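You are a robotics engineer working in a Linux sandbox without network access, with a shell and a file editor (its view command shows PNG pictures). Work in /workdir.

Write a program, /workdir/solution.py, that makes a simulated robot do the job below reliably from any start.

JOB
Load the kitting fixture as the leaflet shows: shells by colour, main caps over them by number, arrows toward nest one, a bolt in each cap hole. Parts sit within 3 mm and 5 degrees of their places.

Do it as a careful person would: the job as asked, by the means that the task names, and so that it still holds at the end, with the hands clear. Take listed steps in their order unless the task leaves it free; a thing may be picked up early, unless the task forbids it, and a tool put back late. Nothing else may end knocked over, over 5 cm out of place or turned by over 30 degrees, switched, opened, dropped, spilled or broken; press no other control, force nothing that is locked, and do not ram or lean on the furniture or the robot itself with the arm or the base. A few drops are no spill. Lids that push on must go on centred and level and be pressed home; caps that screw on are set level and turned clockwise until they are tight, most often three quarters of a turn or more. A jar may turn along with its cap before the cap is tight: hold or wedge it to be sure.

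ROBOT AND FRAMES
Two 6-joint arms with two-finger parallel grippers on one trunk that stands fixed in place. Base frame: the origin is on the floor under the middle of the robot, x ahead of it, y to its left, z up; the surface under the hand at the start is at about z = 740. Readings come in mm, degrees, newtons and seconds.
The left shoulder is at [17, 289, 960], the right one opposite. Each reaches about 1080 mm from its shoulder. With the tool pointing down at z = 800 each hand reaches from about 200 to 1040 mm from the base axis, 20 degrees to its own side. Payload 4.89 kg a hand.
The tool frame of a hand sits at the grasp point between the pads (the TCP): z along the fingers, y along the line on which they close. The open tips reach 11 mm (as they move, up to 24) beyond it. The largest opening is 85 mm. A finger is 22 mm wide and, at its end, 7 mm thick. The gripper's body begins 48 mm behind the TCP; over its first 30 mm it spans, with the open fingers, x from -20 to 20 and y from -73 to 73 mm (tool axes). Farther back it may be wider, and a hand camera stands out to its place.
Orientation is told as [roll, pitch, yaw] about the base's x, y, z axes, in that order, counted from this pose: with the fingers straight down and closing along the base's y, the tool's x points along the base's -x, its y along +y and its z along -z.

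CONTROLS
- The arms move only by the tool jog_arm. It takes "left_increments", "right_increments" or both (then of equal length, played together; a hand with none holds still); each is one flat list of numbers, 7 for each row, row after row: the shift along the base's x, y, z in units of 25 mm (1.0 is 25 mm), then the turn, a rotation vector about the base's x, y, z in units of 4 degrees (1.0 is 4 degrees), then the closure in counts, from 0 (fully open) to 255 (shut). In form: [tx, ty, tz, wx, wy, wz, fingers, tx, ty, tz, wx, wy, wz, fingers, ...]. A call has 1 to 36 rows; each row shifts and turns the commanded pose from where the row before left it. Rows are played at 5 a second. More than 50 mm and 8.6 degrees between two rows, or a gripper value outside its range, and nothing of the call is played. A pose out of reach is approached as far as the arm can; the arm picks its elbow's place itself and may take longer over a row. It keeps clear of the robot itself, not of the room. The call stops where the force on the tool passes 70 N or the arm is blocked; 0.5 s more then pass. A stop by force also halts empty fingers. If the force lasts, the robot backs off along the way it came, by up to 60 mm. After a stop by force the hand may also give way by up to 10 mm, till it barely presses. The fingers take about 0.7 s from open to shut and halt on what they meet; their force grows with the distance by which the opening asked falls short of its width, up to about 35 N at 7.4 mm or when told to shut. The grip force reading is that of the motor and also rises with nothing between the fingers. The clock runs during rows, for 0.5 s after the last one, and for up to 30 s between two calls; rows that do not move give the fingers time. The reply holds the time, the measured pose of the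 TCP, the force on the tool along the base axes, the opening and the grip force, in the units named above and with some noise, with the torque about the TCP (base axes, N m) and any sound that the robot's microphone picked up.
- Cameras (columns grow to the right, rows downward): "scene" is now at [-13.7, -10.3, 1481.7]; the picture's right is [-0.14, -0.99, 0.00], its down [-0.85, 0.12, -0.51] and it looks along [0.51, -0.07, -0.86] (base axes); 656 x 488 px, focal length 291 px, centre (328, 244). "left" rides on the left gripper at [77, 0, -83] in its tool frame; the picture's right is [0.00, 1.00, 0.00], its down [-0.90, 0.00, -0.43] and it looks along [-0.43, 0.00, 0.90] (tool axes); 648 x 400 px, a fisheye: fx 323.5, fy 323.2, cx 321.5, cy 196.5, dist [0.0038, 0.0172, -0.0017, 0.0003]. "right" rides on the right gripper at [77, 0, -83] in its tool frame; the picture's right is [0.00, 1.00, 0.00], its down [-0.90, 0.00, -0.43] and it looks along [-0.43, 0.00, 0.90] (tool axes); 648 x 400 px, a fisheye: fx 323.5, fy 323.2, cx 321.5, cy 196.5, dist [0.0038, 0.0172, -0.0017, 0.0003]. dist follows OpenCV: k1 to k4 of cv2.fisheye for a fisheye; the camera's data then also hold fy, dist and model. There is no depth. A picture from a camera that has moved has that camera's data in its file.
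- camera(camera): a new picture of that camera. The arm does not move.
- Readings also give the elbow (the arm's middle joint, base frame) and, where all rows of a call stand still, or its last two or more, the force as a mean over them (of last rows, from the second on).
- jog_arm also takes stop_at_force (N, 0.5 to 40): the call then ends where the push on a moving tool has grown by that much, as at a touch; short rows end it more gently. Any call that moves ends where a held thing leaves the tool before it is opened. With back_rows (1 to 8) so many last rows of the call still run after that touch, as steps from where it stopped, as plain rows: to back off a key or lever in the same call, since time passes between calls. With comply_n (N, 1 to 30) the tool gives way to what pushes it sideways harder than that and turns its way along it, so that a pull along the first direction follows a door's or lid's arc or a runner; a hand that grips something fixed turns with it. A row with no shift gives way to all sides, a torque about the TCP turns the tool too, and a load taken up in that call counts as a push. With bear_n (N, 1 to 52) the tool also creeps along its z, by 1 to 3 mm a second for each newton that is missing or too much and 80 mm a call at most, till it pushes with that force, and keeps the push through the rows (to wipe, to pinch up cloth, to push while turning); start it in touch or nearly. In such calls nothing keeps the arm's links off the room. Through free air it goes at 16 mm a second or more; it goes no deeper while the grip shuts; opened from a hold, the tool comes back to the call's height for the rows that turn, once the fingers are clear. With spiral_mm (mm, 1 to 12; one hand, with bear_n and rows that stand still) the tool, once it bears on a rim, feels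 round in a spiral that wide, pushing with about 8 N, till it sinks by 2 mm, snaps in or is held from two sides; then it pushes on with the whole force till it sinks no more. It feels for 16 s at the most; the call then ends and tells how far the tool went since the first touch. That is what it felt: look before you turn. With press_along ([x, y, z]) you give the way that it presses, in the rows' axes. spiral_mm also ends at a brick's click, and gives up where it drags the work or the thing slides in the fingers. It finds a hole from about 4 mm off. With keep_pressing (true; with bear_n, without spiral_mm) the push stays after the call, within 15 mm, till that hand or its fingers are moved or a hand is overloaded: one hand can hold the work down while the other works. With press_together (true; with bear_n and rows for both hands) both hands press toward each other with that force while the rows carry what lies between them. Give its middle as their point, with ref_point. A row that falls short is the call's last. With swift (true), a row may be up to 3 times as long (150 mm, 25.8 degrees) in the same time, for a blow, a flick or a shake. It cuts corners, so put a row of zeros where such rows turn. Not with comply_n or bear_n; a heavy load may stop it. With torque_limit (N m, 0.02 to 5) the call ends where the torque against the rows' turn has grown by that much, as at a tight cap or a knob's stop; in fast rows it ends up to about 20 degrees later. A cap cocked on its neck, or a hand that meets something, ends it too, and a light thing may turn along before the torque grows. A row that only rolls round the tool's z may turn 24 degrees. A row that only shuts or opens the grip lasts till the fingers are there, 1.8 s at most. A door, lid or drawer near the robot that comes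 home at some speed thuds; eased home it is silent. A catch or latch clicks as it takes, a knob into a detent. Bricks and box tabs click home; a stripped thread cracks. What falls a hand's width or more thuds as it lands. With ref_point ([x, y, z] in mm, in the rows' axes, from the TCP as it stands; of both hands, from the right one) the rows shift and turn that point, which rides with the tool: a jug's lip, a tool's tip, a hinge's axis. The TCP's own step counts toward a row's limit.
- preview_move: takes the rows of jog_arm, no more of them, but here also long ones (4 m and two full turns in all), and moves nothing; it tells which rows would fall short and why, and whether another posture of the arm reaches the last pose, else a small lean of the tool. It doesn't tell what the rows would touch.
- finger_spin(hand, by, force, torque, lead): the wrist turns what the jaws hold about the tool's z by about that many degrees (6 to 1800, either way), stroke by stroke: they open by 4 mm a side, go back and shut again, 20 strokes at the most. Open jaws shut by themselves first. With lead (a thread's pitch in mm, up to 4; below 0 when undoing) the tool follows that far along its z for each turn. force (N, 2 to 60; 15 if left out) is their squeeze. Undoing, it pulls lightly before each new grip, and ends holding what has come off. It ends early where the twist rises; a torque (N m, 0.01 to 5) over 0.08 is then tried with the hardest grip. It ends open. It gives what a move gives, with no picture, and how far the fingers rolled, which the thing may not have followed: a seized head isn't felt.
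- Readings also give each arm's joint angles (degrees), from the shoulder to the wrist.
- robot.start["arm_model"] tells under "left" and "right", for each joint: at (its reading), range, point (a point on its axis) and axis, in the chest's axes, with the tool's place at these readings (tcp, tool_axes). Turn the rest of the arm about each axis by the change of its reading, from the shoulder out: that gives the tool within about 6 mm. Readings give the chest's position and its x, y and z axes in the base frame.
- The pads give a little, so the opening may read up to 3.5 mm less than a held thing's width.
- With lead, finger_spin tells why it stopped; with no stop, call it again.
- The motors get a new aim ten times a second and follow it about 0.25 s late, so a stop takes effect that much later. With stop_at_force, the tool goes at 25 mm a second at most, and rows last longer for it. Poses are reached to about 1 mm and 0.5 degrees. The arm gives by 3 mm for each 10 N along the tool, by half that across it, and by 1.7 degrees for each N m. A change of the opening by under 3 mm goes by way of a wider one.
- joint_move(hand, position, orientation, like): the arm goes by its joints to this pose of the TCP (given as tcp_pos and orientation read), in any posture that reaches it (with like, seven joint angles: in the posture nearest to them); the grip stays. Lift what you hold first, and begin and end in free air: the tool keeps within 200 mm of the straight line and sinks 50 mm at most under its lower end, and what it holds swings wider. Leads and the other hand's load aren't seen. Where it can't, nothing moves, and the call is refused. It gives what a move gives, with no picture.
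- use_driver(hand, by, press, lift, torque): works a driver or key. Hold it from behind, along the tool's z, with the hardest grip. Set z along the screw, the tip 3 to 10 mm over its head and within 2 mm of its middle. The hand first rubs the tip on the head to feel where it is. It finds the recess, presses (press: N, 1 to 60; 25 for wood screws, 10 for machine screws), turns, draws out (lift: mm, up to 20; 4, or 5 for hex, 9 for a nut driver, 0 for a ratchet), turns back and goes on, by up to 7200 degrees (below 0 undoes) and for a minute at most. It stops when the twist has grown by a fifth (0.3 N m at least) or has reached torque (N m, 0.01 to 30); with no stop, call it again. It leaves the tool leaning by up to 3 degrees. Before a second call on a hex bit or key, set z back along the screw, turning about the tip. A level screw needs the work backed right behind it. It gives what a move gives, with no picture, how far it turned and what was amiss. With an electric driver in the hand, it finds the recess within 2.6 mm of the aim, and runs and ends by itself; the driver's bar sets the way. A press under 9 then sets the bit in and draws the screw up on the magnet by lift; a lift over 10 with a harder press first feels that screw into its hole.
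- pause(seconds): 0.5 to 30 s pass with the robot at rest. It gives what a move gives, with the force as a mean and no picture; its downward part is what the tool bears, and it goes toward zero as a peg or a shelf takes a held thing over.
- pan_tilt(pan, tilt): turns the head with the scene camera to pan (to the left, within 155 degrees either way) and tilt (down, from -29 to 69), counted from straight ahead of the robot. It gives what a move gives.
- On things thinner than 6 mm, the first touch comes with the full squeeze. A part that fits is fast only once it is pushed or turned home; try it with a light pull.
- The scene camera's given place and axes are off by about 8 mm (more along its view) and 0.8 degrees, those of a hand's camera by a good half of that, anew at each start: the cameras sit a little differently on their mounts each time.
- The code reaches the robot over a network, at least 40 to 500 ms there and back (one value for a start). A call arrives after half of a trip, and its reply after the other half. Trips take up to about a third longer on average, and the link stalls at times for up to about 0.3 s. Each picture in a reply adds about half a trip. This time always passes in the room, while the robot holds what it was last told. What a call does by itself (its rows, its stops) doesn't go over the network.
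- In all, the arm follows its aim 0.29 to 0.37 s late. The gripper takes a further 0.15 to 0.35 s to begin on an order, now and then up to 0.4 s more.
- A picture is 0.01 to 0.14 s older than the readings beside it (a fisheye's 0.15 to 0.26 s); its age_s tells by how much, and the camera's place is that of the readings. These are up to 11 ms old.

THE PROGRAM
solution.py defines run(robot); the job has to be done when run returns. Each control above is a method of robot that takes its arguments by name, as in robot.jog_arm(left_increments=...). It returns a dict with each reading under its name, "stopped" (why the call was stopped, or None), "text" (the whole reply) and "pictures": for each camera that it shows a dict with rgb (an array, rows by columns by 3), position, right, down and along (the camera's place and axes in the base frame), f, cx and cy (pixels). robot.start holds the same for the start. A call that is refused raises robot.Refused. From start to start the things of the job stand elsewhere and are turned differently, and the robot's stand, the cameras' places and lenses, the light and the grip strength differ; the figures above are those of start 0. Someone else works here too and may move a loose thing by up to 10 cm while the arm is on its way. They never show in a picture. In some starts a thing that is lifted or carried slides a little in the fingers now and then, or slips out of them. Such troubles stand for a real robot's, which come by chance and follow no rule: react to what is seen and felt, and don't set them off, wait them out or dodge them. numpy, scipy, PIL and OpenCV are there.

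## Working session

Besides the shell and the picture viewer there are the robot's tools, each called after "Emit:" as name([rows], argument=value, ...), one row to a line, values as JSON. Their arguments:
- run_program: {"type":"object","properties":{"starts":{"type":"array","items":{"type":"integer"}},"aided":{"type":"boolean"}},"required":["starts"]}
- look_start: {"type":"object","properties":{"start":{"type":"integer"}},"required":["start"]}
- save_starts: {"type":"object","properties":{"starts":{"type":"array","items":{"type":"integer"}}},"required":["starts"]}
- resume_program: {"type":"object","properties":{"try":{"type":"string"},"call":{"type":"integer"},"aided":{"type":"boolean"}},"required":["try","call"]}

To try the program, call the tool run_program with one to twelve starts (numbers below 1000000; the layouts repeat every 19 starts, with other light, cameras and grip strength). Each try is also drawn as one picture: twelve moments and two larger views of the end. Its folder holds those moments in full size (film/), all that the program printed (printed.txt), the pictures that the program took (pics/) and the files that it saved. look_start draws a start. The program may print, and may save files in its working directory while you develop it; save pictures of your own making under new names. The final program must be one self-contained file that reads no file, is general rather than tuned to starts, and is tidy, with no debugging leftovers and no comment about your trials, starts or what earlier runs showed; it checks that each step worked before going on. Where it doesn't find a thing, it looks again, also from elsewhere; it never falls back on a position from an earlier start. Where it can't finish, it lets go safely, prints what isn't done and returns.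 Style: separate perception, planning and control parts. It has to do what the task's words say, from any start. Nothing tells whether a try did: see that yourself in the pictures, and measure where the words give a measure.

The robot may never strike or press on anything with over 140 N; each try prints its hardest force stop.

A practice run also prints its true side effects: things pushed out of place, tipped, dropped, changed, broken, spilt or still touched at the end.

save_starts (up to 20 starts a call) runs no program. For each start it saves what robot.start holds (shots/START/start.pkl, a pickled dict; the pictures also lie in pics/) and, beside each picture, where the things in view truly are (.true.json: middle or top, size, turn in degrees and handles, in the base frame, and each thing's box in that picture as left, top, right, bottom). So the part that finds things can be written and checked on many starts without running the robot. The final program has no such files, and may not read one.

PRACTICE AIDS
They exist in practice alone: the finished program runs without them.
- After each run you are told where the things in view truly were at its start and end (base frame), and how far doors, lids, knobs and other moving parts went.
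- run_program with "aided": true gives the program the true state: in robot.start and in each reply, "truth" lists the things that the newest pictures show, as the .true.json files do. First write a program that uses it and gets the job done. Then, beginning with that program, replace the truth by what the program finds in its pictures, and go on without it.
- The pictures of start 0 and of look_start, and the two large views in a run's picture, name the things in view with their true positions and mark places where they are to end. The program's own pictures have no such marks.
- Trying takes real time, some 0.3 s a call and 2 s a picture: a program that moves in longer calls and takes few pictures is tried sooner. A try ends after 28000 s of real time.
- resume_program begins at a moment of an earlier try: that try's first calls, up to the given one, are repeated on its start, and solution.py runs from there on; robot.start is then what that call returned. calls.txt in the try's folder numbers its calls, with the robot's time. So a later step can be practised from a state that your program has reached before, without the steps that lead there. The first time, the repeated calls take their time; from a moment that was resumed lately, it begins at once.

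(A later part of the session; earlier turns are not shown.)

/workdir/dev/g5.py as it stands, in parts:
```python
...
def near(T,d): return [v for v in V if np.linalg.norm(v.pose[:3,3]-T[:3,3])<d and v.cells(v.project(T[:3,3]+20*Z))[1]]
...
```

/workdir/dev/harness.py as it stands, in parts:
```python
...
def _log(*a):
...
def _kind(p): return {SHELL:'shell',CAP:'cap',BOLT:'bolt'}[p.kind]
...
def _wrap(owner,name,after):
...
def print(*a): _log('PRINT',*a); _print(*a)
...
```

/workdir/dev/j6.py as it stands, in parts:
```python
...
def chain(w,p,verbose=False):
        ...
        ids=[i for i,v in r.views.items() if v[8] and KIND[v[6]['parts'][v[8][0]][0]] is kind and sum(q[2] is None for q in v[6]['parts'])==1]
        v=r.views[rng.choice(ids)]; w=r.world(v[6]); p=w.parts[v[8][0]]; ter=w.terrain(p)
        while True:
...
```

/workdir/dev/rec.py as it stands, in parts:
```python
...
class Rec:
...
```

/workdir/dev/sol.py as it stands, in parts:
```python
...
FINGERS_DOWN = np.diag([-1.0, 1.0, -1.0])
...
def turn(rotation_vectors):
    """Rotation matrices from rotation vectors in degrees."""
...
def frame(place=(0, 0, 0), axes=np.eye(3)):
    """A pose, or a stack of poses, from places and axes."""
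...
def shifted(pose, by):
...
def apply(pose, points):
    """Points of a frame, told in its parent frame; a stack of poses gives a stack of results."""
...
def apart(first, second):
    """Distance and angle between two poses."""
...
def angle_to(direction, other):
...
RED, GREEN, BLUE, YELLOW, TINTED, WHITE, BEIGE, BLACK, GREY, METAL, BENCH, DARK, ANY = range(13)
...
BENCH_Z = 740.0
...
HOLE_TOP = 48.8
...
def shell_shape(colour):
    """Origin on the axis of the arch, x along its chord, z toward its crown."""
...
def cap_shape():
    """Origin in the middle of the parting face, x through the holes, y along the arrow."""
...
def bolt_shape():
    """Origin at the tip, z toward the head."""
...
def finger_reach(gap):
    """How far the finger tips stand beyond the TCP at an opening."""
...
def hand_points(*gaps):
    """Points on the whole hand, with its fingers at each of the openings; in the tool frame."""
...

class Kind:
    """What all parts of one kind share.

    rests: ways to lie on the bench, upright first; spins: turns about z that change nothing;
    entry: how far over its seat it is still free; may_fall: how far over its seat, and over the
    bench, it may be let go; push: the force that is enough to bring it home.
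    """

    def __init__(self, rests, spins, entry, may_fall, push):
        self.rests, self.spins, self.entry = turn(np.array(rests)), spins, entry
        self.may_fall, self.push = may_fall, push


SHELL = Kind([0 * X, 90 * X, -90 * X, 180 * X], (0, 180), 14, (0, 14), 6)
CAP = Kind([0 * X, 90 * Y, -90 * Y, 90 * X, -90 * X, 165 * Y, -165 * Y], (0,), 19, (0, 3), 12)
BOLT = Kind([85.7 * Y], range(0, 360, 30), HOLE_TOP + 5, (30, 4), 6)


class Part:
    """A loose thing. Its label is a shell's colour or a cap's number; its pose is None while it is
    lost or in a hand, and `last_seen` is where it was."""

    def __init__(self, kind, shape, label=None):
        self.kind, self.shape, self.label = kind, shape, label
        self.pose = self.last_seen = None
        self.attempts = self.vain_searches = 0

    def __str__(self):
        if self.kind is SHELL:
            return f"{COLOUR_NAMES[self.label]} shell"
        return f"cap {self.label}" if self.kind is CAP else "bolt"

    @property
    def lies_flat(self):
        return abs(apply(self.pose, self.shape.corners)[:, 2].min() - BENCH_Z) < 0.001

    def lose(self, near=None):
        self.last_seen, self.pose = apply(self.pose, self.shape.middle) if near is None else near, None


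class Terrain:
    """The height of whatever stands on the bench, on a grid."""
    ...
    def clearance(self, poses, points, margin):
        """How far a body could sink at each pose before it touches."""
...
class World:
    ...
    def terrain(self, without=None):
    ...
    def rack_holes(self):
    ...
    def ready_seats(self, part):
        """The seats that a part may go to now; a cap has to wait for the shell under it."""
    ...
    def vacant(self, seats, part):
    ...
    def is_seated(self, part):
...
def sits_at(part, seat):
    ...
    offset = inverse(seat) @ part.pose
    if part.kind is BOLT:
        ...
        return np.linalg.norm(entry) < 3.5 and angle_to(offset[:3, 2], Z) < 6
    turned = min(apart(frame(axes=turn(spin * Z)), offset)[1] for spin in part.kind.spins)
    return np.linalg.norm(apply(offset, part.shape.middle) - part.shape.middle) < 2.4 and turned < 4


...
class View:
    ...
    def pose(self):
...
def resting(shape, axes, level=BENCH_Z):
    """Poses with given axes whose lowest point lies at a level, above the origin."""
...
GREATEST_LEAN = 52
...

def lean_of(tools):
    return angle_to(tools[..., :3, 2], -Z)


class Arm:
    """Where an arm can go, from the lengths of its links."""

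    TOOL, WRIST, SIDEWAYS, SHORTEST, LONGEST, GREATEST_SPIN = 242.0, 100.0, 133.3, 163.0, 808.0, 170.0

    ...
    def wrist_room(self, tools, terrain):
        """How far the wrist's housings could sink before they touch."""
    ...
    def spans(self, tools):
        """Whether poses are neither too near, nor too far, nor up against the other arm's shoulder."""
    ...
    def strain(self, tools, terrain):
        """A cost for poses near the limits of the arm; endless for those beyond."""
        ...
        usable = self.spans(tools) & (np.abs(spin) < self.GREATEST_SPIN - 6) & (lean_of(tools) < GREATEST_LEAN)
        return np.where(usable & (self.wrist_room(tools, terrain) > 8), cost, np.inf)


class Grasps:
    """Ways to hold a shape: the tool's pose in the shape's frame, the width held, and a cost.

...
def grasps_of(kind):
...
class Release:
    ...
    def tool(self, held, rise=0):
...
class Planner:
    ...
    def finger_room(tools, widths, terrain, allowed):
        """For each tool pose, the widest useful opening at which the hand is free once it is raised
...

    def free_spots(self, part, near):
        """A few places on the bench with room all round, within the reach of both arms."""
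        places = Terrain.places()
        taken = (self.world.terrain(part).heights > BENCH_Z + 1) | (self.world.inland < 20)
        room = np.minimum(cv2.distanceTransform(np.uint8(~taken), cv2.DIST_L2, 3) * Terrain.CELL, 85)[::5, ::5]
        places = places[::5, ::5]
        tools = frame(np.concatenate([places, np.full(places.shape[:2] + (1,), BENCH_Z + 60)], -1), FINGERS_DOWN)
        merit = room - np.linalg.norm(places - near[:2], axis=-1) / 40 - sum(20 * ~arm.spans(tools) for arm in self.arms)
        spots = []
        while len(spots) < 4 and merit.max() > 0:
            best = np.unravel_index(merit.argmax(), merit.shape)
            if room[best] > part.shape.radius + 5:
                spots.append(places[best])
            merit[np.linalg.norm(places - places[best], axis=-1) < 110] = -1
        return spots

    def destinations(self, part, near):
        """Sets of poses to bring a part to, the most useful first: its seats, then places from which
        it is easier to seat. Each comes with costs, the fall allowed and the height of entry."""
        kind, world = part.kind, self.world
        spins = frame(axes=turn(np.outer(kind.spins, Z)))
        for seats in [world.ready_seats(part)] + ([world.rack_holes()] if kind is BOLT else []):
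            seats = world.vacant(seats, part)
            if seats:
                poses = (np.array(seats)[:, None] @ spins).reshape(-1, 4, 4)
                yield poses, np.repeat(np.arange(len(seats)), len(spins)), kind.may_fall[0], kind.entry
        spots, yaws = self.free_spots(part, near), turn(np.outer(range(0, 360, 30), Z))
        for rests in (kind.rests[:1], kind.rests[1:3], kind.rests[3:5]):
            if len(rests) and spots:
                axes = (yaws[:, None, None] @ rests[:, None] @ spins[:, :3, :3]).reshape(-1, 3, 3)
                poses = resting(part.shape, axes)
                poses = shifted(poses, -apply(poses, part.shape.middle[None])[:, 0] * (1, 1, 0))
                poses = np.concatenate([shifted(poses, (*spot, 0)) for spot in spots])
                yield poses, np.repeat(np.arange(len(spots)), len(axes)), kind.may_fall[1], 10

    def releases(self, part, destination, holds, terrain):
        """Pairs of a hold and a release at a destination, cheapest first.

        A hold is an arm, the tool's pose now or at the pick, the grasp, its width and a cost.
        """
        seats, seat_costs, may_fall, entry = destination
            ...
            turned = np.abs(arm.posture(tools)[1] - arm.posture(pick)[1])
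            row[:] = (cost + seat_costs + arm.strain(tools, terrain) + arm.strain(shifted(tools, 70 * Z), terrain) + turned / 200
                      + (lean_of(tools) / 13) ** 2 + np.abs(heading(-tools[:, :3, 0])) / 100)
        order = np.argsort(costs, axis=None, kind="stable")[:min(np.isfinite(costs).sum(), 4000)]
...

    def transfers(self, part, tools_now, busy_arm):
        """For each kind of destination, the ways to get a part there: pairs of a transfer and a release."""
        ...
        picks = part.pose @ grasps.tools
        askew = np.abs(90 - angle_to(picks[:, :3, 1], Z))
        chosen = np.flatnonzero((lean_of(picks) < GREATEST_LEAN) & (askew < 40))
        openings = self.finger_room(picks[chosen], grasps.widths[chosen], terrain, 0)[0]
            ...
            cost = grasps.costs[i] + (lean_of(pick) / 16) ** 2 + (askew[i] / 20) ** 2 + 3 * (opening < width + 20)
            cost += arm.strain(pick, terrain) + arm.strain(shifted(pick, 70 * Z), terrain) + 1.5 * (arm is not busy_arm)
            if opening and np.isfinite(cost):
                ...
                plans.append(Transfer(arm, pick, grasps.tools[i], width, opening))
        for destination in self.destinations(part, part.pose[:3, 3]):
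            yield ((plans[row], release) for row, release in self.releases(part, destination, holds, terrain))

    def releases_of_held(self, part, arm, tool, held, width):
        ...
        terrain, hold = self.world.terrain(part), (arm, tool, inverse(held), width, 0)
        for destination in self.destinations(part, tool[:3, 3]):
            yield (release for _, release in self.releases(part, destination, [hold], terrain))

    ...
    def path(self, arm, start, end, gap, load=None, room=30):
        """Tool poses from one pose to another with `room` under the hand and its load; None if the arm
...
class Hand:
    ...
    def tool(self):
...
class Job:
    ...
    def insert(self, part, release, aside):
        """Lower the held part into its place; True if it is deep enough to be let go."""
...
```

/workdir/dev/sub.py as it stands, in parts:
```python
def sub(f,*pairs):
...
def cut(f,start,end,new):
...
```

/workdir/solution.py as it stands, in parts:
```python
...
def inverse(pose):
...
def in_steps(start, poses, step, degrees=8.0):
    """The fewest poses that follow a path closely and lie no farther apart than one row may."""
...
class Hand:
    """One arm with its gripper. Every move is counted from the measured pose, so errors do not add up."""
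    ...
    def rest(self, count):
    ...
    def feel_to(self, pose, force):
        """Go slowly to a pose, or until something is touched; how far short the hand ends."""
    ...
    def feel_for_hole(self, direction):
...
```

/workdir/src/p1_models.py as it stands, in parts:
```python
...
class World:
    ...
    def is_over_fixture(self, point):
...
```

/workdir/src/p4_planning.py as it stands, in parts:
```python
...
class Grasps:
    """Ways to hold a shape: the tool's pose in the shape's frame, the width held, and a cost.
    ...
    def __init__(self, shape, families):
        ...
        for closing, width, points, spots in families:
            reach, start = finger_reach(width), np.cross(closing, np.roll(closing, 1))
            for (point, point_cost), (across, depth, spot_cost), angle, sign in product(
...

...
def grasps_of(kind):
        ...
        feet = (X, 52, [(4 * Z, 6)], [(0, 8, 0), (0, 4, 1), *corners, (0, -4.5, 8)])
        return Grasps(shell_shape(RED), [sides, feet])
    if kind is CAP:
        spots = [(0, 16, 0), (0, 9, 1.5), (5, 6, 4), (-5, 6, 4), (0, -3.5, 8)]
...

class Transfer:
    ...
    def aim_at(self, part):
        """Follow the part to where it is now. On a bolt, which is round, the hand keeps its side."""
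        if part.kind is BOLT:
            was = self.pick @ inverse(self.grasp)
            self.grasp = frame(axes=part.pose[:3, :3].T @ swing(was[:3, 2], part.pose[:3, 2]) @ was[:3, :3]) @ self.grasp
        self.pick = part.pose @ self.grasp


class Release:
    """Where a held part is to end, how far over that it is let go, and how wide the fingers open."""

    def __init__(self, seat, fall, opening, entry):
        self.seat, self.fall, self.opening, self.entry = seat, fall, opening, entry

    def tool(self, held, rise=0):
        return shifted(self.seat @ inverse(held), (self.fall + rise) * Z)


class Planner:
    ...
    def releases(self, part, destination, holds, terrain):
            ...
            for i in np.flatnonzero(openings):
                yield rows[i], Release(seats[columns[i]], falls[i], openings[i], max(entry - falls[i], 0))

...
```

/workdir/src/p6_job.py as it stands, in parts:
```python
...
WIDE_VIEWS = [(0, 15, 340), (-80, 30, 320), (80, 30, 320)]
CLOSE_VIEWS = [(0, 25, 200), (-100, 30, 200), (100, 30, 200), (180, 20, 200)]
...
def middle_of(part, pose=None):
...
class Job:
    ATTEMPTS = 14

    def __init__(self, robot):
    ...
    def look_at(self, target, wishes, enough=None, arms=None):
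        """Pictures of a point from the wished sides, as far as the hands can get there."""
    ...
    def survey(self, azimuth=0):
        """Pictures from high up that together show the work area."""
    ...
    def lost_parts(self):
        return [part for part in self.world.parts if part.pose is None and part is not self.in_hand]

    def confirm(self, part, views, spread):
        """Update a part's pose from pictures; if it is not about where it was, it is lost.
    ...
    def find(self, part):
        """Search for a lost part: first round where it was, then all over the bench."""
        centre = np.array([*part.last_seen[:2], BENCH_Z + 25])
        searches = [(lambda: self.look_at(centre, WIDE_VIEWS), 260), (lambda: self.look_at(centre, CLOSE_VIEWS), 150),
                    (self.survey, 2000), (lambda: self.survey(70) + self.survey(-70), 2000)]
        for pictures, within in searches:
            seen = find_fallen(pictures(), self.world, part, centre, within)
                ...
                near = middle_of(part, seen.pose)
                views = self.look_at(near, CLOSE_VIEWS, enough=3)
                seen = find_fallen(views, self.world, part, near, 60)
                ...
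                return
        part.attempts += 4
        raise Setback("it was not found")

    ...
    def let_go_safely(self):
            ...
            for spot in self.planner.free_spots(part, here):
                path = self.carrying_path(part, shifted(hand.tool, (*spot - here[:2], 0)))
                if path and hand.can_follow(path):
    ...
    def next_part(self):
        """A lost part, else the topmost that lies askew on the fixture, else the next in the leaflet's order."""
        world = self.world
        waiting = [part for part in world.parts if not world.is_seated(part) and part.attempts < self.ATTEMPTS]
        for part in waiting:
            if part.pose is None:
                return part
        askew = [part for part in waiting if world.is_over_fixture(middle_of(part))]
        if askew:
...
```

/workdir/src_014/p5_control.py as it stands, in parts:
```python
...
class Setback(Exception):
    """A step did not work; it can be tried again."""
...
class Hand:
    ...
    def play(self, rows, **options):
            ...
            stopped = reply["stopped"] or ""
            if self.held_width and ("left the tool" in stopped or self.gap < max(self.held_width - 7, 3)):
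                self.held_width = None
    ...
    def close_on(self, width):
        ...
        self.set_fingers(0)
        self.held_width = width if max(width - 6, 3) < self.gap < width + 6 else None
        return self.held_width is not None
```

```bash
cd /workdir; python - <<'E'
import sys; sys.path.insert(0,'dev')
from sub import *
f='src/p1_models.py'
cut(f,"class Kind:","class Part:",'''class Kind:
    """What all parts of one kind share.

    stages: the ways to lie on the bench, each one turn of the hand farther from upright than the
    one before; spins: turns about z that change nothing; entry: how far over its seat it is still
    free; may_fall: how far over its seat, and over the bench, it may be let go; push: the force
    that is enough to bring it home.
    """

    def __init__(self, stages, spins, entry, may_fall, push):
        self.stages = [turn(np.array(stage)) for stage in stages]
        self.rests, self.spins = np.concatenate(self.stages), frame(axes=turn(np.outer(spins, Z)))
        self.entry, self.may_fall, self.push = entry, may_fall, push


SHELL = Kind([[0 * X], [90 * X, -90 * X], [180 * X]], (0, 180), 14, (0, 14), 6)
CAP = Kind([[0 * X], [90 * Y, -90 * Y], [90 * X, -90 * X, 167 * Y, -167 * Y]], (0,), 19, (0, 3), 12)
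BOLT = Kind([[86.2 * Y]], range(0, 360, 30), HOLE_TOP + 5, (30, 4), 6)


''')
sub(f,("        self.attempts = self.vain_searches = 0\n","        self.attempts = 0\n"),
("min(apart(frame(axes=turn(spin * Z)), offset)[1] for spin in part.kind.spins)","min(apart(spin, offset)[1] for spin in part.kind.spins)"))
f='src/p4_planning.py'
cut(f,"    def free_spots(","    def releases(self",'''    def free_spots(self, part, near):
        """A few places on the bench with room all round, within the reach of both arms."""
        taken = (self.world.terrain(part).heights > BENCH_Z + 1) | (self.world.inland < 20)
        room = np.minimum(cv2.distanceTransform(np.uint8(~taken), cv2.DIST_L2, 3) * Terrain.CELL, 85)[::5, ::5]
        places = Terrain.places()[::5, ::5]
        tools = frame(np.dstack([places, 0 * room + BENCH_Z + 60]), FINGERS_DOWN)
        merit = room - np.linalg.norm(places - near[:2], axis=-1) / 30 - sum(20 * ~arm.spans(tools) for arm in self.arms)
        spots = []
        while len(spots) < 5 and merit.max() > 0:
            best = np.unravel_index(merit.argmax(), merit.shape)
            if room[best] > part.shape.radius + 5:
                spots.append((*places[best], 0))
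            merit[np.linalg.norm(places - places[best], axis=-1) < 110] = -1
        return np.reshape(spots, (-1, 3))

    def can_be_turned(self, part, poses, rests, terrain):
        """For each pose of a part, whether an arm has room for a firm grasp that turns it to one of the rests."""
        grasps = grasps_of(part.kind)
        useful = (lean_of(frame(axes=rests)[:, None] @ grasps.tools) < GREATEST_LEAN).any(0) & (grasps.costs < 8)
        picks = poses[:, None] @ grasps.tools[useful]
        rows, columns = np.nonzero((lean_of(picks) < GREATEST_LEAN) & (askew_of(picks) < 8))
        picks, widths = picks[rows, columns], grasps.widths[useful][columns]
        easy = np.min([arm.strain_with_lift(picks, terrain) for arm in self.arms], axis=0) < 3
        roomy = self.finger_room(picks[easy], widths[easy], terrain, 0)[0] >= widths[easy] + 20
        return np.isin(np.arange(len(poses)), rows[easy][roomy])

    def destinations(self, part, near, terrain):
        """Sets of poses to bring a part to, the most useful first: its seats, then places from which
        it is easier to seat. Each comes with costs, the fall allowed and the height of entry."""
        kind, world = part.kind, self.world

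        def with_spins(poses, costs):
            return (np.array(poses)[:, None] @ kind.spins).reshape(-1, 4, 4), np.repeat(costs, len(kind.spins))

        for seats in [world.ready_seats(part)] + ([world.rack_holes()] if kind is BOLT else []):
            seats = world.vacant(seats, part)
            if seats:
                yield *with_spins(seats, range(len(seats))), kind.may_fall[0], kind.entry
        spots, yaws = self.free_spots(part, near), turn(np.outer(range(0, 360, 30), Z))
        for better, rests in zip([np.eye(3)[None], *kind.stages], kind.stages):
            poses = resting(part.shape, (yaws[:, None] @ rests).reshape(-1, 3, 3))
            poses = shifted(poses, -apply(poses, part.shape.middle[None])[:, 0] * (1, 1, 0))
            poses = (frame(spots)[:, None] @ poses).reshape(-1, 4, 4)
            handy = np.flatnonzero(self.can_be_turned(part, poses, better, terrain))
            if len(handy):
                yield *with_spins(poses[handy], handy * len(spots) // len(poses)), kind.may_fall[1], 10

''')
sub(f,('''def lean_of(tools):
    return angle_to(tools[..., :3, 2], -Z)
''','''def lean_of(tools):
    return angle_to(tools[..., :3, 2], -Z)


def askew_of(tools):
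    """How far from level the fingers close."""
    return np.abs(90 - angle_to(tools[..., :3, 1], Z))
'''),
('''        return np.where(usable & (self.wrist_room(tools, terrain) > 8), cost, np.inf)
''','''        return np.where(usable & (self.wrist_room(tools, terrain) > 8), cost, np.inf)

    def strain_with_lift(self, tools, terrain):
        return self.strain(tools, terrain) + self.strain(shifted(tools, 70 * Z), terrain)
'''),
('''            row[:] = (cost + seat_costs + arm.strain(tools, terrain) + arm.strain(shifted(tools, 70 * Z), terrain) + turned / 200
''','''            row[:] = (cost + seat_costs + arm.strain_with_lift(tools, terrain) + turned / 200
'''),
("        askew = np.abs(90 - angle_to(picks[:, :3, 1], Z))\n","        askew = askew_of(picks)\n"),
("cost += arm.strain(pick, terrain) + arm.strain(shifted(pick, 70 * Z), terrain) + 1.5","cost += arm.strain_with_lift(pick, terrain) + 1.5"),
("self.destinations(part, part.pose[:3, 3])","self.destinations(part, part.pose[:3, 3], terrain)"),
("self.destinations(part, tool[:3, 3])","self.destinations(part, tool[:3, 3], terrain)"))
sub('dev/j6.py',("        v=r.views[rng.choice(ids)];","        if not ids: continue\n        v=r.views[rng.choice(ids)];"))
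E
python dev/build.py; python - <<'E'
import sys; sys.path.insert(0,'dev')
from sol import *
for sh,rng_ in ((cap_shape(),np.arange(150,180,.5)),(bolt_shape(),np.arange(80,90,.1))):
    com={True:np.array([0,0,29.]),False:np.array([0,0,60.])}[sh.radius>55]
    h=[apply(resting(sh,turn(a*Y)),com)[2] for a in rng_]; print(rng_[np.argmin(h)])
E
(python dev/j6.py cap 4 > /tmp/a.txt & python dev/j6.py bolt 4 > /tmp/b.txt; wait); cat /tmp/a.txt /tmp/b.txt | sed 's/ up \[.*\] yaw/ yaw/' | cut -c6-
```

```text
176.0
86.29999999999964
1 [535.   1.] at [-156.  103.   31.] yaw 90 | l w24 l46>30 x(-184,100) | l w24 l45>45 z(0,185) 4s
1 [535.   1.] at [ 169. -323.   12.] yaw 180 | NONE 2s
1 [535.   1.] at [137. 404.  56.] yaw 345 | l w24 l45>45 z(0,185) 1s
1 [535.   1.] at [ 165. -196.   56.] yaw 194 | l w24 l44>45 z(0,-186) 1s
2 [485. -50.] at [112.  51.  56.] yaw 104 | l w24 l45>45 z(0,93) 1s
2 [485. -50.] at [145. 262.  12.] yaw 0 | NONE 2s
2 [485. -50.] at [-219.  405.   12.] yaw 206 | l w35 l45>45 x(-173,350) | r w24 l45>45 z(-143,340) | l w24 l0>0 z(0,186) 3s
2 [485. -50.] at [-87. 347.  56.] yaw 270 | l w24 l45>45 z(0,93) 1s
4 [585. -50.] at [-179.  147.   12.] yaw 90 | l w49 l45>44 x(-183,151) | l w24 l45>45 z(0,-186) 3s
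4 [585. -50.] at [ 121. -292.   12.] yaw 270 | NONE 2s
4 [585. -50.] at [ 69. 337.  12.] yaw 123 | NONE 2s
4 [585. -50.] at [ 58. 347.  56.] yaw 296 | l w24 l45>45 z(0,-93) 1s
6 [ 535. -100.] at [ 98. 264.  56.] yaw 227 | l w24 l45>45 z(0,186) 1s
6 [ 535. -100.] at [-182.   65.   12.] yaw 193 | l w35 l45>45 x(-183,40) | l w24 l45>45 z(0,-92) 3s
6 [ 535. -100.] at [-155.  164.   12.] yaw 250 | l w35 l44>45 x(-183,250) | r w24 l45>45 z(0,93) 4s
6 [ 535. -100.] at [ 122. -352.   12.] yaw 90 | r w49 l45>44 x(-183,-209) | l w24 l45>45 z(0,-186) 3s
7 [535.  50.] at [-176.  358.   12.] yaw 323 | NONE 2s
7 [535.  50.] at [131. 232.  12.] yaw 299 | NONE 2s
7 [535.  50.] at [-114.    7.   56.] yaw 90 | l w24 l45>45 z(0,-186) 1s
7 [535.  50.] at [-205.  -61.   12.] yaw 225 | l w49 l45>44 x(-174,-39) | l w24 l45>45 z(0,-186) 3s
8 [535.  -0.] at [167.  85.  56.] yaw 284 | r w24 l45>45 z(0,0) 1s
8 [535.  -0.] at [-159.  236.   12.] yaw 270 | l w49 l45>45 x(-184,191) | r w24 l45>44 z(0,93) 2s
8 [535.  -0.] at [-148. -236.   12.] yaw 90 | NONE 2s
8 [535.  -0.] at [-19. 383.  56.] yaw 258 | l w24 l45>45 z(0,186) 1s
0 [ 485. -100.] at [-189.  413.   31.] yaw 331 | l w24 l46>30 x(-164,411) | l w24 l45>45 z(0,186) 2s
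0 [ 485. -100.] at [160. 269.  12.] yaw 0 | r w35 l45>45 x(125,321) | l w24 l45>45 z(0,-92) 2s
0 [ 485. -100.] at [135. 102.  31.] yaw 270 | l w24 l31>45 x(115,321) | l w24 l45>45 z(0,-186) 2s
0 [ 485. -100.] at [ 134. -377.   12.] yaw 228 | NONE 1s
3 [584. 100.] at [146.  42.  31.] yaw 254 | l w24 l46>30 x(-173,281) | l w24 l45>45 z(0,-93) 3s
3 [584. 100.] at [-254.   87.   31.] yaw 270 | l w24 l46>30 x(-173,281) | l w24 l45>45 z(0,-93) 3s
3 [584. 100.] at [-199.  280.   12.] yaw 90 | l w35 l45>45 x(-173,281) | l w24 l45>45 z(0,0) 2s
3 [584. 100.] at [-189. -240.   31.] yaw 270 | l w24 l2>2 z(-183,-208) | l w24 l31>45 x(-183,-208) | l w24 l45>45 z(0,93) 7s
5 [585. -49.] at [-232.   38.   12.] yaw 80 | l w35 l45>45 x(-163,450) | l w24 l45>45 z(0,-93) 3s
5 [585. -49.] at [ 181. -254.   12.] yaw 32 | NONE 2s
5 [585. -49.] at [-130. -135.   56.] yaw 180 | l w24 l45>45 z(0,-93) 1s
5 [585. -49.] at [ 61. 260.  56.] yaw 0 | l w24 l45>45 z(0,186) 1s
1 [535.   1.] at [170. 213.   8.] yaw 1 | l w12 l42>12 x(25,340) | l w18 l41>45 z(-42,-93) 4s
1 [535.   1.] at [-156.  103.    8.] yaw 30 | l w18 l3>3 x(-184,80) | l w18 l41>45 z(-42,0) 8s
1 [535.   1.] at [ 169. -323.    8.] yaw 180 | r w18 l3>3 x(165,-229) | l w18 l41>45 z(-42,-93) 6s
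1 [535.   1.] at [149. 271.   8.] yaw 173 | l w18 l41>45 z(-43,-185) 3s
2 [485. -50.] at [-127.  -73.    8.] yaw 270 | l w18 l42>45 z(42,0) 3s
2 [485. -50.] at [189. 232.   8.] yaw 90 | l w18 l41>45 z(-43,92) 3s
2 [485. -50.] at [ 47. 385.   8.] yaw 270 | l w9 l41>45 z(42,0) 2s
2 [485. -50.] at [-148.  143.    8.] yaw 0 | l w9 l3>3 x(-173,280) | l w18 l41>45 z(-43,-186) 5s
4 [585. -50.] at [ 17. 388.   8.] yaw 26 | l w18 l41>45 z(-42,-93) 2s
4 [585. -50.] at [-78. 314.   8.] yaw 0 | l w18 l41>45 z(43,-93) 2s
4 [585. -50.] at [ 161. -313.    8.] yaw 26 | r w18 l3>3 x(-184,-208) | l w18 l41>45 z(-43,-186) 6s
4 [585. -50.] at [ 82. 296.   8.] yaw 90 | l w18 l41>45 z(-43,93) 2s
6 [ 535. -100.] at [137. 117.   8.] yaw 106 | l w18 l3>3 x(186,230) | l w18 l41>45 z(42,185) 5s
6 [ 535. -100.] at [-179.  147.    8.] yaw 131 | r w18 l41>45 z(-43,-93) 2s
6 [ 535. -100.] at [102.  48.   8.] yaw 270 | l w12 l4>4 x(186,230) | l w18 l41>45 z(42,-93) 5s
6 [ 535. -100.] at [-75. 270.   8.] yaw 211 | l w9 l3>3 x(-33,340) | l w18 l41>45 z(42,92) 6s
8 [535.  -0.] at [-211.  -40.    8.] yaw 142 | l w18 l41>45 z(42,185) 4s
8 [535.  -0.] at [ 58. 347.   8.] yaw 296 | l w18 l41>45 z(42,-186) 2s
8 [535.  -0.] at [ 122. -275.    8.] yaw 270 | r w18 l41>45 z(-43,-186) 2s
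8 [535.  -0.] at [  4. 406.   8.] yaw 301 | l w18 l41>45 z(-43,185) 3s
0 [ 485. -100.] at [  98. -258.    8.] yaw 180 | r w9 l3>3 x(165,271) | l w18 l41>45 z(-42,185) 4s
0 [ 485. -100.] at [-155.  164.    8.] yaw 250 | l w18 l41>45 z(-42,185) 2s
0 [ 485. -100.] at [146. 149.   8.] yaw 90 | l w18 l11>11 x(165,271) | l w18 l41>45 z(43,93) 4s
0 [ 485. -100.] at [141. 128.   8.] yaw 90 | l w12 l12>12 x(165,271) | l w18 l41>45 z(-42,185) 4s
3 [584. 100.] at [ 176. -202.    8.] yaw 270 | r w18 l11>11 x(-103,-488) | l w18 l41>45 z(42,93) 4s
3 [584. 100.] at [-138.  251.    8.] yaw 180 | r w18 l41>45 z(42,93) 2s
3 [584. 100.] at [-160. -121.    8.] yaw 80 | l w18 l41>45 z(42,93) 3s
3 [584. 100.] at [-114.  327.    8.] yaw 180 | r w18 l41>45 z(42,93) 2s
5 [585. -49.] at [-205.  -61.    8.] yaw 90 | l w18 l41>45 z(43,186) 3s
5 [585. -49.] at [-185.  159.    8.] yaw 270 | l w18 l41>45 z(43,186) 3s
5 [585. -49.] at [ 171. -399.    8.] yaw 90 | r w18 l3>3 x(175,-449) | r w18 l41>45 z(43,186) 4s
5 [585. -49.] at [-206. -212.    8.] yaw 290 | l w18 l3>3 x(-183,-169) | r w18 l41>45 z(43,186) 6s
```

```bash
cd /workdir; sed -i 's/(grasps.costs < 8)/(grasps.costs < 11)/' src/p4_planning.py; sed -i 's/167 \* Y, -167 \* Y/168 * Y, -168 * Y/; s/86.2 \* Y/86.3 * Y/' src/p1_models.py; python dev/build.py; (python dev/j6.py cap 4 > /tmp/a.txt & python dev/j6.py shell 4 > /tmp/b.txt; wait); grep "12.\] " /tmp/a.txt | sed 's/ up \[.*\] yaw/ yaw/' | cut -c6-; grep -v "l0>0 z([-0-9,]*) [0-9]*s" /tmp/b.txt | cut -c6-
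```

```text
1 [535.   1.] at [ 169. -323.   12.] yaw 180 | r w35 l0>0 y(165,-229) | r w49 l45>44 x(165,-229) | r w24 l45>45 z(0,-92) 6s
2 [485. -50.] at [145. 262.  12.] yaw 0 | l w35 l0>0 y(156,300) | l w35 l45>45 x(146,310) | l w24 l45>45 z(0,0) 7s
2 [485. -50.] at [-219.  405.   12.] yaw 206 | l w35 l45>45 x(-173,350) | r w24 l45>45 z(-143,340) | l w24 l0>0 z(0,186) 5s
4 [585. -50.] at [-179.  147.   12.] yaw 90 | l w49 l45>44 x(-183,151) | l w24 l45>45 z(0,-186) 4s
4 [585. -50.] at [ 121. -292.   12.] yaw 270 | r w35 l15>15 y(-184,-208) | l w49 l45>45 x(-183,-178) | r w24 l45>45 z(0,-93) 7s
4 [585. -50.] at [ 69. 337.  12.] yaw 123 | l w35 l0>0 y(66,321) | l w35 l45>45 x(66,321) | l w24 l45>45 z(0,-186) 6s
6 [ 535. -100.] at [-182.   65.   12.] yaw 193 | l w35 l45>45 x(-183,40) | l w24 l45>45 z(0,-92) 4s
6 [ 535. -100.] at [-155.  164.   12.] yaw 250 | l w35 l44>45 x(-183,250) | r w24 l45>45 z(0,93) 4s
6 [ 535. -100.] at [ 122. -352.   12.] yaw 90 | r w49 l45>44 x(-183,-209) | l w24 l45>45 z(0,-186) 3s
7 [535.  50.] at [-176.  358.   12.] yaw 323 | l w49 l0>0 y(-174,130) | r w49 l45>44 x(-174,100) | l w24 l45>45 z(0,-186) 6s
7 [535.  50.] at [131. 232.  12.] yaw 299 | l w35 l0>0 y(-54,330) | l w49 l45>44 x(-54,330) | l w24 l45>45 z(0,-186) 6s
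7 [535.  50.] at [-205.  -61.   12.] yaw 225 | l w49 l45>44 x(-174,-39) | l w24 l45>45 z(0,-186) 4s
8 [535.  -0.] at [-159.  236.   12.] yaw 270 | l w49 l45>45 x(-184,191) | r w24 l45>44 z(0,93) 4s
8 [535.  -0.] at [-148. -236.   12.] yaw 90 | l w35 l0>0 y(-184,-208) | l w49 l45>45 x(-184,-178) | l w24 l45>44 z(0,-93) 6s
0 [ 485. -100.] at [160. 269.  12.] yaw 0 | r w35 l45>45 x(125,321) | l w24 l45>45 z(0,-92) 3s
0 [ 485. -100.] at [ 134. -377.   12.] yaw 228 | r w49 l0>0 y(175,-408) | r w35 l45>45 x(175,-438) | r w24 l45>45 z(0,-186) 6s
3 [584. 100.] at [-151.  311.   12.] yaw 0 | l w35 l0>0 y(-173,261) | r w49 l45>44 x(-183,231) | l w24 l45>45 z(0,-186) 7s
5 [585. -49.] at [-199.  280.   12.] yaw 247 | l w35 l45>45 x(-163,300) | r w24 l45>45 z(0,186) 4s
1 [535.   1.] at [-198.  234.   10.] up [ 0. -1.  0.] yaw 189 | NONE 4s
4 [585. -50.] at [-141. -266.   10.] up [ 0. -1.  0.] yaw 320 | NONE 5s
4 [585. -50.] at [-176.  319.   10.] up [0. 1. 0.] yaw 90 | NONE 5s
6 [ 535. -100.] at [-231.  190.   10.] up [0. 1. 0.] yaw 32 | NONE 6s
7 [535.  50.] at [-172.  384.   10.] up [ 0. -1.  0.] yaw 39 | NONE 5s
8 [535.  -0.] at [119. 234.  10.] up [ 0. -1.  0.] yaw 320 | NONE 6s
8 [535.  -0.] at [-129.  233.   10.] up [ 0. -1.  0.] yaw 0 | NONE 4s
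0 [ 485. -100.] at [-128.    5.   10.] up [ 0. -1.  0.] yaw 0 | NONE 6s
3 [584. 100.] at [-157. -156.   10.] up [0. 1. 0.] yaw 90 | NONE 5s
5 [585. -49.] at [135. -28.  10.] up [ 0. -1.  0.] yaw 180 | NONE 6s
```

```bash
cd /workdir; cat > /tmp/t.py <<'E'
import sys; sys.path.insert(0,'dev')
from j6 import *
r=Rec('014_start1'); ids=[i for i,v in r.views.items() if v[8] and v[6]['parts'][v[8][0]][0]=='shell']
v=r.views[ids[-1]]; w=r.world(v[6]); p=w.parts[v[8][0]]
T=resting(p.shape,turn(90*Z)@SHELL.rests[1]); p.pose=shifted(T,(370,100,0))
g=grasps_of(SHELL); ter=w.terrain(p); picks=p.pose@g.tools
for lim in (52,):
  for i in np.flatnonzero((lean_of(picks)<lim)&(askew_of(picks)<40)):
    if lean_of(g.tools[i])<lim and askew_of(picks[i])<5:
        print(g.widths[i],g.costs[i],round(lean_of(picks[i])),round(lean_of(g.tools[i])),Planner.finger_room(picks[i:i+1],g.widths[i:i+1],ter,0),Planner.finger_room(frame((370,100,740))@g.tools[i:i+1],g.widths[i:i+1],ter,30))
print(chain(w,p))
E
python /tmp/t.py
```

```text
52 6.0 45 45 (array([0]), array([0.])) (array([0]), array([0.]))
52 6.0 45 45 (array([0]), array([0.])) (array([72]), array([10.44]))
52 7.0 45 45 (array([0]), array([0.])) (array([72]), array([28.56]))
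52 7.0 45 45 (array([0]), array([0.])) (array([72]), array([7.61]))
52 9.0 45 45 (array([0]), array([0.])) (array([72]), array([14.06]))
52 9.0 45 45 (array([0]), array([0.])) (array([72]), array([12.56]))
52 9.0 45 45 (array([0]), array([0.])) (array([0]), array([0.]))
52 9.0 45 45 (array([0]), array([0.])) (array([72]), array([2.66]))
52 14.0 45 45 (array([0]), array([0.])) (array([72]), array([23.25]))
52 14.0 45 45 (array([0]), array([0.])) (array([72]), array([1.6]))
['l w52 l0>0 y(-184,100)', 'l w52 l44>45 z(-184,100)', 'l w19 l0>0 z(0,-186)']
```

```bash
cd /workdir; cat > /tmp/t.py <<'E'
import sys; sys.path.insert(0,'dev')
from j6 import *
r=Rec('014_start1'); ids=[i for i,v in r.views.items() if v[8] and v[6]['parts'][v[8][0]][0]=='shell']
v=r.views[ids[-1]]; w=r.world(v[6]); p=w.parts[v[8][0]]
arms=[Arm(s,st) for s in ('left','right')]; pl=Planner(w,arms)
for k in (1,2):
  T=resting(p.shape,turn(90*Z)@SHELL.rests[k]); p.pose=shifted(T,(340,-50,0)); print(p.pose[:3,3])
  g=grasps_of(SHELL); ter=w.terrain(p); picks=p.pose@g.tools
  for i in np.flatnonzero((lean_of(picks)<52)&(askew_of(picks)<40)):
    if lean_of(g.tools[i])<52 and askew_of(picks[i])<5:
        print(g.widths[i],g.costs[i],round(lean_of(picks[i])),round(lean_of(g.tools[i])),Planner.finger_room(picks[i:i+1],g.widths[i:i+1],ter,0),ter.clearance(picks[i],hand_points(72),4),ter.clearance(frame((340,-50,740))@g.tools[i],hand_points(72),4))
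  print([len(d[0]) for d in pl.destinations(p,p.pose[:3,3],ter)])
  print(chain(w,p))
E
python /tmp/t.py
```

```text
[340.  -50.  749.5]
52 6.0 45 45 (array([0]), array([0.])) 0.17907715 -5.320923
52 6.0 45 45 (array([0]), array([0.])) -45.14679 -5.320923
52 7.0 45 45 (array([0]), array([0.])) 3.0075073 -2.4924927
52 7.0 45 45 (array([0]), array([0.])) -42.31836 -2.4924927
52 9.0 45 45 (array([0]), array([0.])) -1.9422607 2.4572754
52 9.0 45 45 (array([0]), array([0.])) -37.36859 -7.4422607
52 9.0 45 45 (array([72]), array([0.])) 7.9572754 -7.4422607
52 9.0 45 45 (array([0]), array([0.])) -47.268127 2.4572754
52 14.0 45 45 (array([72]), array([0.])) 9.017883 3.5178833
52 14.0 45 45 (array([0]), array([0.])) -36.307983 3.5178833
[2, 120, 196, 116]
['l w52 l44>45 z(-184,-49)', 'l w19 l0>0 z(0,-186)']
[340.  -50.  749.5]
52 6.0 45 45 (array([0]), array([0.])) 0.17907715 -5.320923
52 6.0 45 45 (array([0]), array([0.])) 0.17907715 -5.320923
52 7.0 45 45 (array([0]), array([0.])) 3.0075073 -2.4924927
52 7.0 45 45 (array([0]), array([0.])) 3.0075073 -2.4924927
52 9.0 45 45 (array([72]), array([0.])) 7.9572754 -7.4422607
52 9.0 45 45 (array([0]), array([0.])) -1.9422607 2.4572754
52 9.0 45 45 (array([0]), array([0.])) -1.9422607 2.4572754
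52 9.0 45 45 (array([72]), array([0.])) 7.9572754 -7.4422607
52 14.0 45 45 (array([72]), array([0.])) 9.017883 3.5178833
52 14.0 45 45 (array([72]), array([0.])) 9.017883 3.5178833
[2, 120, 196, 116]
['l w52 l45>45 z(-184,-49)', 'l w19 l0>0 z(0,-186)']
```

```bash
cd /workdir; cat > /tmp/t.py <<'E'
import sys; sys.path.insert(0,'dev')
from j6 import *
r=Rec('014_start1'); ids=[i for i,v in r.views.items() if v[8] and v[6]['parts'][v[8][0]][0]=='shell']
arms=[Arm(s,st) for s in ('left','right')]
for vid in ids[::3]:
  v=r.views[vid]; w=r.world(v[6]); p=w.parts[v[8][0]]; pl=Planner(w,arms)
  T=resting(p.shape,turn(189*Z)@SHELL.rests[2]); p.pose=shifted(T,apply(w.fixture,(-198,234,0))*(1,1,0)-apply(T,p.shape.middle)*(1,1,0))
  ter=w.terrain(p)
  print(ter.clearance(p.pose,p.shape.solid,0),[len(d[0]) for d in pl.destinations(p,p.pose[:3,3],ter)],[len(list(islice(o,50))) for o in pl.transfers(p,{a.side:a.parked for a in arms},arms[0])])
  print(chain(w,p))
E
python /tmp/t.py
```

```text
0.0 [2, 120, 112, 96] [0, 0, 0, 0]
['NONE']
0.0 [4, 120, 132, 96] [0, 0, 0, 0]
['NONE']
0.0 [2, 120, 144, 96] [0, 0, 0, 0]
['NONE']
0.0 [2, 120, 176, 96] [0, 0, 0, 0]
['NONE']
```

```bash
cd /workdir; python - <<'E'
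import sys; sys.path.insert(0,'dev')
from sub import *
f='src/p4_planning.py'
sub(f,('''        return Grasps(shell_shape(RED), [sides, feet])
''','''        walls = [(radial, 5, [(23.9 * radial, 14)], [(0, 4, 0), (0, -4.5, 4)]) for radial in turn(np.outer((-55, 0, 55), Y)) @ Z]
        return Grasps(shell_shape(RED), [sides, feet, *walls])
'''),
("reach, start = finger_reach(width), np.cross(closing, np.roll(closing, 1))","reach, start = finger_reach(width), Z if closing[1] else Y"))
f='src/p5_control.py'
sub(f,("self.gap < max(self.held_width - 7, 3)","self.gap < max(self.held_width - 7, 1.2)"),("max(width - 6, 3) <","max(width - 6, 1.2) <"))
f='src/p6_job.py'
sub(f,('''    ATTEMPTS = 14
''','''    # How often a part is worked on at the most; it is sought a few times more, so that its place is known.
    HANDLINGS, SEARCHES = 20, 26
'''),
('''        return [part for part in self.world.parts if part.pose is None and part is not self.in_hand]
''','''        return [part for part in self.world.parts
                if part.pose is None and part is not self.in_hand and part.attempts < self.SEARCHES]
'''),
('''        centre = np.array([*part.last_seen[:2], BENCH_Z + 25])
        searches = [(lambda: self.look_at(centre, WIDE_VIEWS), 260), (lambda: self.look_at(centre, CLOSE_VIEWS), 150),
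                    (self.survey, 2000), (lambda: self.survey(70) + self.survey(-70), 2000)]
''','''        centre, aside = np.array([*part.last_seen[:2], BENCH_Z + 25]), (-35, 0, 0, 35)[part.attempts % 4]
        wide, close = (np.add(wishes, (aside, 0, 0)) for wishes in (WIDE_VIEWS, CLOSE_VIEWS))
        searches = [(lambda: self.look_at(centre, wide), 260), (lambda: self.look_at(centre, close), 150),
                    (lambda: self.survey(aside), 2000), (lambda: self.survey(70) + self.survey(-70), 2000)]
'''),
("views = self.look_at(near, CLOSE_VIEWS, enough=3)","views = self.look_at(near, close, enough=3)"),
("        part.attempts += 4\n        raise Setback(\"it was not found\")","        part.attempts += 8\n        raise Setback(\"it was not found\")"),
('''        world = self.world
        waiting = [part for part in world.parts if not world.is_seated(part) and part.attempts < self.ATTEMPTS]
        for part in waiting:
            if part.pose is None:
                return part
''','''        world = self.world
        if self.lost_parts():
            return self.lost_parts()[0]
        waiting = [part for part in world.parts
                   if part.pose is not None and not world.is_seated(part) and part.attempts < self.HANDLINGS]
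'''),
("shifted(hand.tool, (*spot - here[:2], 0))","shifted(hand.tool, (spot - here) * (1, 1, 0))"))
E
python dev/build.py; (python dev/j6.py shell 5 1 > /tmp/a.txt & python dev/j6.py shell 4 > /tmp/b.txt; wait); cat /tmp/a.txt /tmp/b.txt | grep "NONE\|LOOP\|w5 " | cut -c6-
```

```text
2 [485. -50.] at [-129.  209.   10.] up [ 0. -1.  0.] yaw 270 | l w5 l0>0 y(-184,31) | l w52 l45>44 z(-184,31) | l w19 l0>0 z(0,93) 10s
2 [485. -50.] at [-120.  381.   10.] up [0. 1. 0.] yaw 94 | l w5 l0>0 y(185,210) | l w52 l44>45 z(-133,450) | l w19 l0>0 z(0,93) 10s
4 [585. -50.] at [219. 125.  10.] up [ 0. -1.  0.] yaw 211 | l w5 l0>0 y(176,201) | l w52 l45>44 z(176,201) | l w19 l0>0 z(0,93) 10s
6 [ 535. -100.] at [ -5. 358.  10.] up [0. 1. 0.] yaw 1 | l w5 l0>0 y(36,370) | l w52 l45>45 z(36,370) | l w19 l0>0 z(0,186) 10s
7 [535.  50.] at [-200. -146.   10.] up [ 0. -1.  0.] yaw 90 | l w5 l0>0 y(-174,-109) | l w52 l45>44 z(-174,-109) | l w19 l0>0 z(0,0) 11s
0 [ 485. -100.] at [-171.  347.   13.] up [ 0.  0. -1.] yaw 350 | l w5 l37>37 z(65,341) | r w52 l45>45 y(-184,221) | l w52 l45>44 z(-184,221) | l w19 l0>0 z(0,93) 18s
3 [584. 100.] at [118. 246.  10.] up [ 0. -1.  0.] yaw 336 | l w5 l0>0 y(-183,101) | l w52 l45>44 z(-183,91) | l w19 l0>0 z(0,93) 13s
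3 [584. 100.] at [ 99. 419.  10.] up [ 0. -1.  0.] yaw 343 | l w5 l0>0 y(-183,151) | l w52 l45>44 z(-183,141) | l w19 l0>0 z(0,-186) 11s
5 [585. -49.] at [179. 132.  10.] up [0. 1. 0.] yaw 180 | l w5 l0>0 y(-173,470) | l w52 l45>45 z(-183,200) | l w19 l0>0 z(0,-185) 13s
1 [535.   1.] at [-198.  234.   10.] up [ 0. -1.  0.] yaw 189 | NONE 4s
4 [585. -50.] at [-141. -266.   10.] up [ 0. -1.  0.] yaw 320 | l w5 l0>0 y(-183,-108) | l w52 l45>44 z(-183,-108) | l w19 l0>0 z(0,186) 10s
4 [585. -50.] at [-176.  319.   10.] up [0. 1. 0.] yaw 90 | NONE 5s
6 [ 535. -100.] at [-231.  190.   10.] up [0. 1. 0.] yaw 32 | l w5 l0>0 y(-183,110) | l w52 l45>45 z(-183,110) | l w19 l0>0 z(0,-92) 11s
6 [ 535. -100.] at [-35. 411.  10.] up [ 0. -1.  0.] yaw 66 | l w5 l0>0 y(36,370) | l w52 l45>44 z(36,360) | l w19 l0>0 z(0,93) 11s
7 [535.  50.] at [-172.  384.   10.] up [ 0. -1.  0.] yaw 39 | l w5 l0>0 y(-164,500) | l w52 l45>44 z(-164,500) | l w19 l0>0 z(0,186) 8s
8 [535.  -0.] at [119. 234.  10.] up [ 0. -1.  0.] yaw 320 | l w5 l0>0 y(-184,191) | l w52 l45>44 z(-184,181) | l w19 l0>0 z(0,-186) 11s
8 [535.  -0.] at [-129.  233.   10.] up [ 0. -1.  0.] yaw 0 | l w5 l0>0 y(-194,211) | l w52 l45>44 z(-194,211) | l w19 l0>0 z(0,186) 11s
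0 [ 485. -100.] at [-128.    5.   10.] up [ 0. -1.  0.] yaw 0 | l w5 l0>0 y(65,341) | l w52 l45>44 z(75,341) | l w19 l0>0 z(0,186) 12s
3 [584. 100.] at [-157. -156.   10.] up [0. 1. 0.] yaw 90 | l w5 l0>0 y(-183,-28) | l w52 l45>45 z(-183,-28) | l w19 l0>0 z(0,-93) 12s
5 [585. -49.] at [135. -28.  10.] up [ 0. -1.  0.] yaw 180 | l w5 l0>0 y(-183,10) | l w52 l45>44 z(-183,10) | l w19 l0>0 z(0,93) 13s
```

```bash
cd /workdir; python - <<'E'
import sys; sys.path.insert(0,'dev')
from sub import *
f='src/p4_planning.py'
sub(f,('''    """Where a held part is to end, how far over that it is let go, and how wide the fingers open."""

    def __init__(self, seat, fall, opening, entry):
        self.seat, self.fall, self.opening, self.entry = seat, fall, opening, entry
''','''    """Where a held part is to end, how far over that it is let go, and how wide the fingers open.

    The hand feels its way down from `entry` over that, and may stop short by `slack`.
    """

    def __init__(self, seat, fall, opening, may_fall, entry):
        self.seat, self.fall, self.opening = seat, fall, opening
        self.entry, self.slack = max(entry - fall, 0), may_fall - fall + 3.5
'''),
("openings[i], max(entry - falls[i], 0))","openings[i], may_fall, entry)"))
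sub('src/p1_models.py',("HOLE_TOP + 5, (30, 4), 6)","HOLE_TOP + 5, (22, 4), 6)"))
f='src/p6_job.py'
sub(f,('''        if part.kind is BOLT:
            return short + release.fall < max(release.entry / 2, release.fall + 3.5)
        if short > 3.5 and release.entry > 10:
            hand.feel_for_hole(-Z)
            short = hand.feel_to(home, part.kind.push)
        return short < 3.5
''','''        if short > release.slack and part.kind is not BOLT and self.world.is_over_fixture(release.seat[:3, 3]):
            hand.feel_for_hole(-Z)
            short = hand.feel_to(home, part.kind.push)
        return short < release.slack
'''))
E
cat > dev/drop.py <<'E'
# ---- development harness: lets parts fall on purpose
_P={'shell':.4,'cap':.5,'bolt':.35}; _D=dict(left=None,seen=set(),rng=None)
def _plan_drop(r,t,j,p):
    if _D['rng'] is None: _D['rng']=np.random.default_rng(int(1e3*abs(j.rig.cameras['left'].mount[0]))+_SEED)
    g=_D['rng']
    if id(p) not in _D['seen']:
        _D['seen'].add(id(p)); n=len(in_steps(j.hand.tool,r[1],25))+3
        if g.random()<_P[_kind(p)]: _D['left']=int(g.integers(2,n) if g.random()<.65 else g.integers(max(2,n-7),n))
_SEED=0
_wrap(Job,'choose_release',_plan_drop)
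_play=Hand.play
def _pl(s,rows,**o):
    if not s.held_width or o: _D['left']=None
    n=_D['left']
    if n is not None and n>=len(rows): _D['left']-=len(rows)
    elif n is not None:
        _D['left']=None; j=_JOB[0]; w=s.held_width; s.held_width=None
        rows=rows+s.rest(4); c=(85-s.gap-9)*3
        k=max(0,n-30)
        if k: _play(s,rows[:k])
        _play(s,rows[k:n]+[r[:6]+[c] for r in rows[n:n+4]]+[[0]*6+[c]]*2)
        _log('DROP',j.in_hand,apply(inverse(j.world.fixture),middle_of(j.in_hand,s.tool@j.held)))
        s.held_width=w; rows=s.rest(4)
    return _play(s,rows,**o)
Hand.play=_pl
E
cat dev/build.py; python dev/build.py; python dev/build.py dev/harness.py dev/drop.py; tail -5 solution.py; python -c "import solution"; python dev/j6.py bolt 2 | grep -c "NONE\|LOOP"
```

```text
import sys,glob
src=''.join(open(f).read() for f in sorted(glob.glob('/workdir/src/p*.py'))).rstrip()+'\n'
open('/workdir/dev/sol.py','w').write(src)
if len(sys.argv)>1:
    extra=''.join('\n\n'+open(f).read() for f in sys.argv[1:] if f!='final')
    open('/workdir/solution.py','w').write(src+extra)
        _play(s,rows[k:n]+[r[:6]+[c] for r in rows[n:n+4]]+[[0]*6+[c]]*2)
        _log('DROP',j.in_hand,apply(inverse(j.world.fixture),middle_of(j.in_hand,s.tool@j.held)))
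        s.held_width=w; rows=s.rest(4)
    return _play(s,rows,**o)
Hand.play=_pl
0
```

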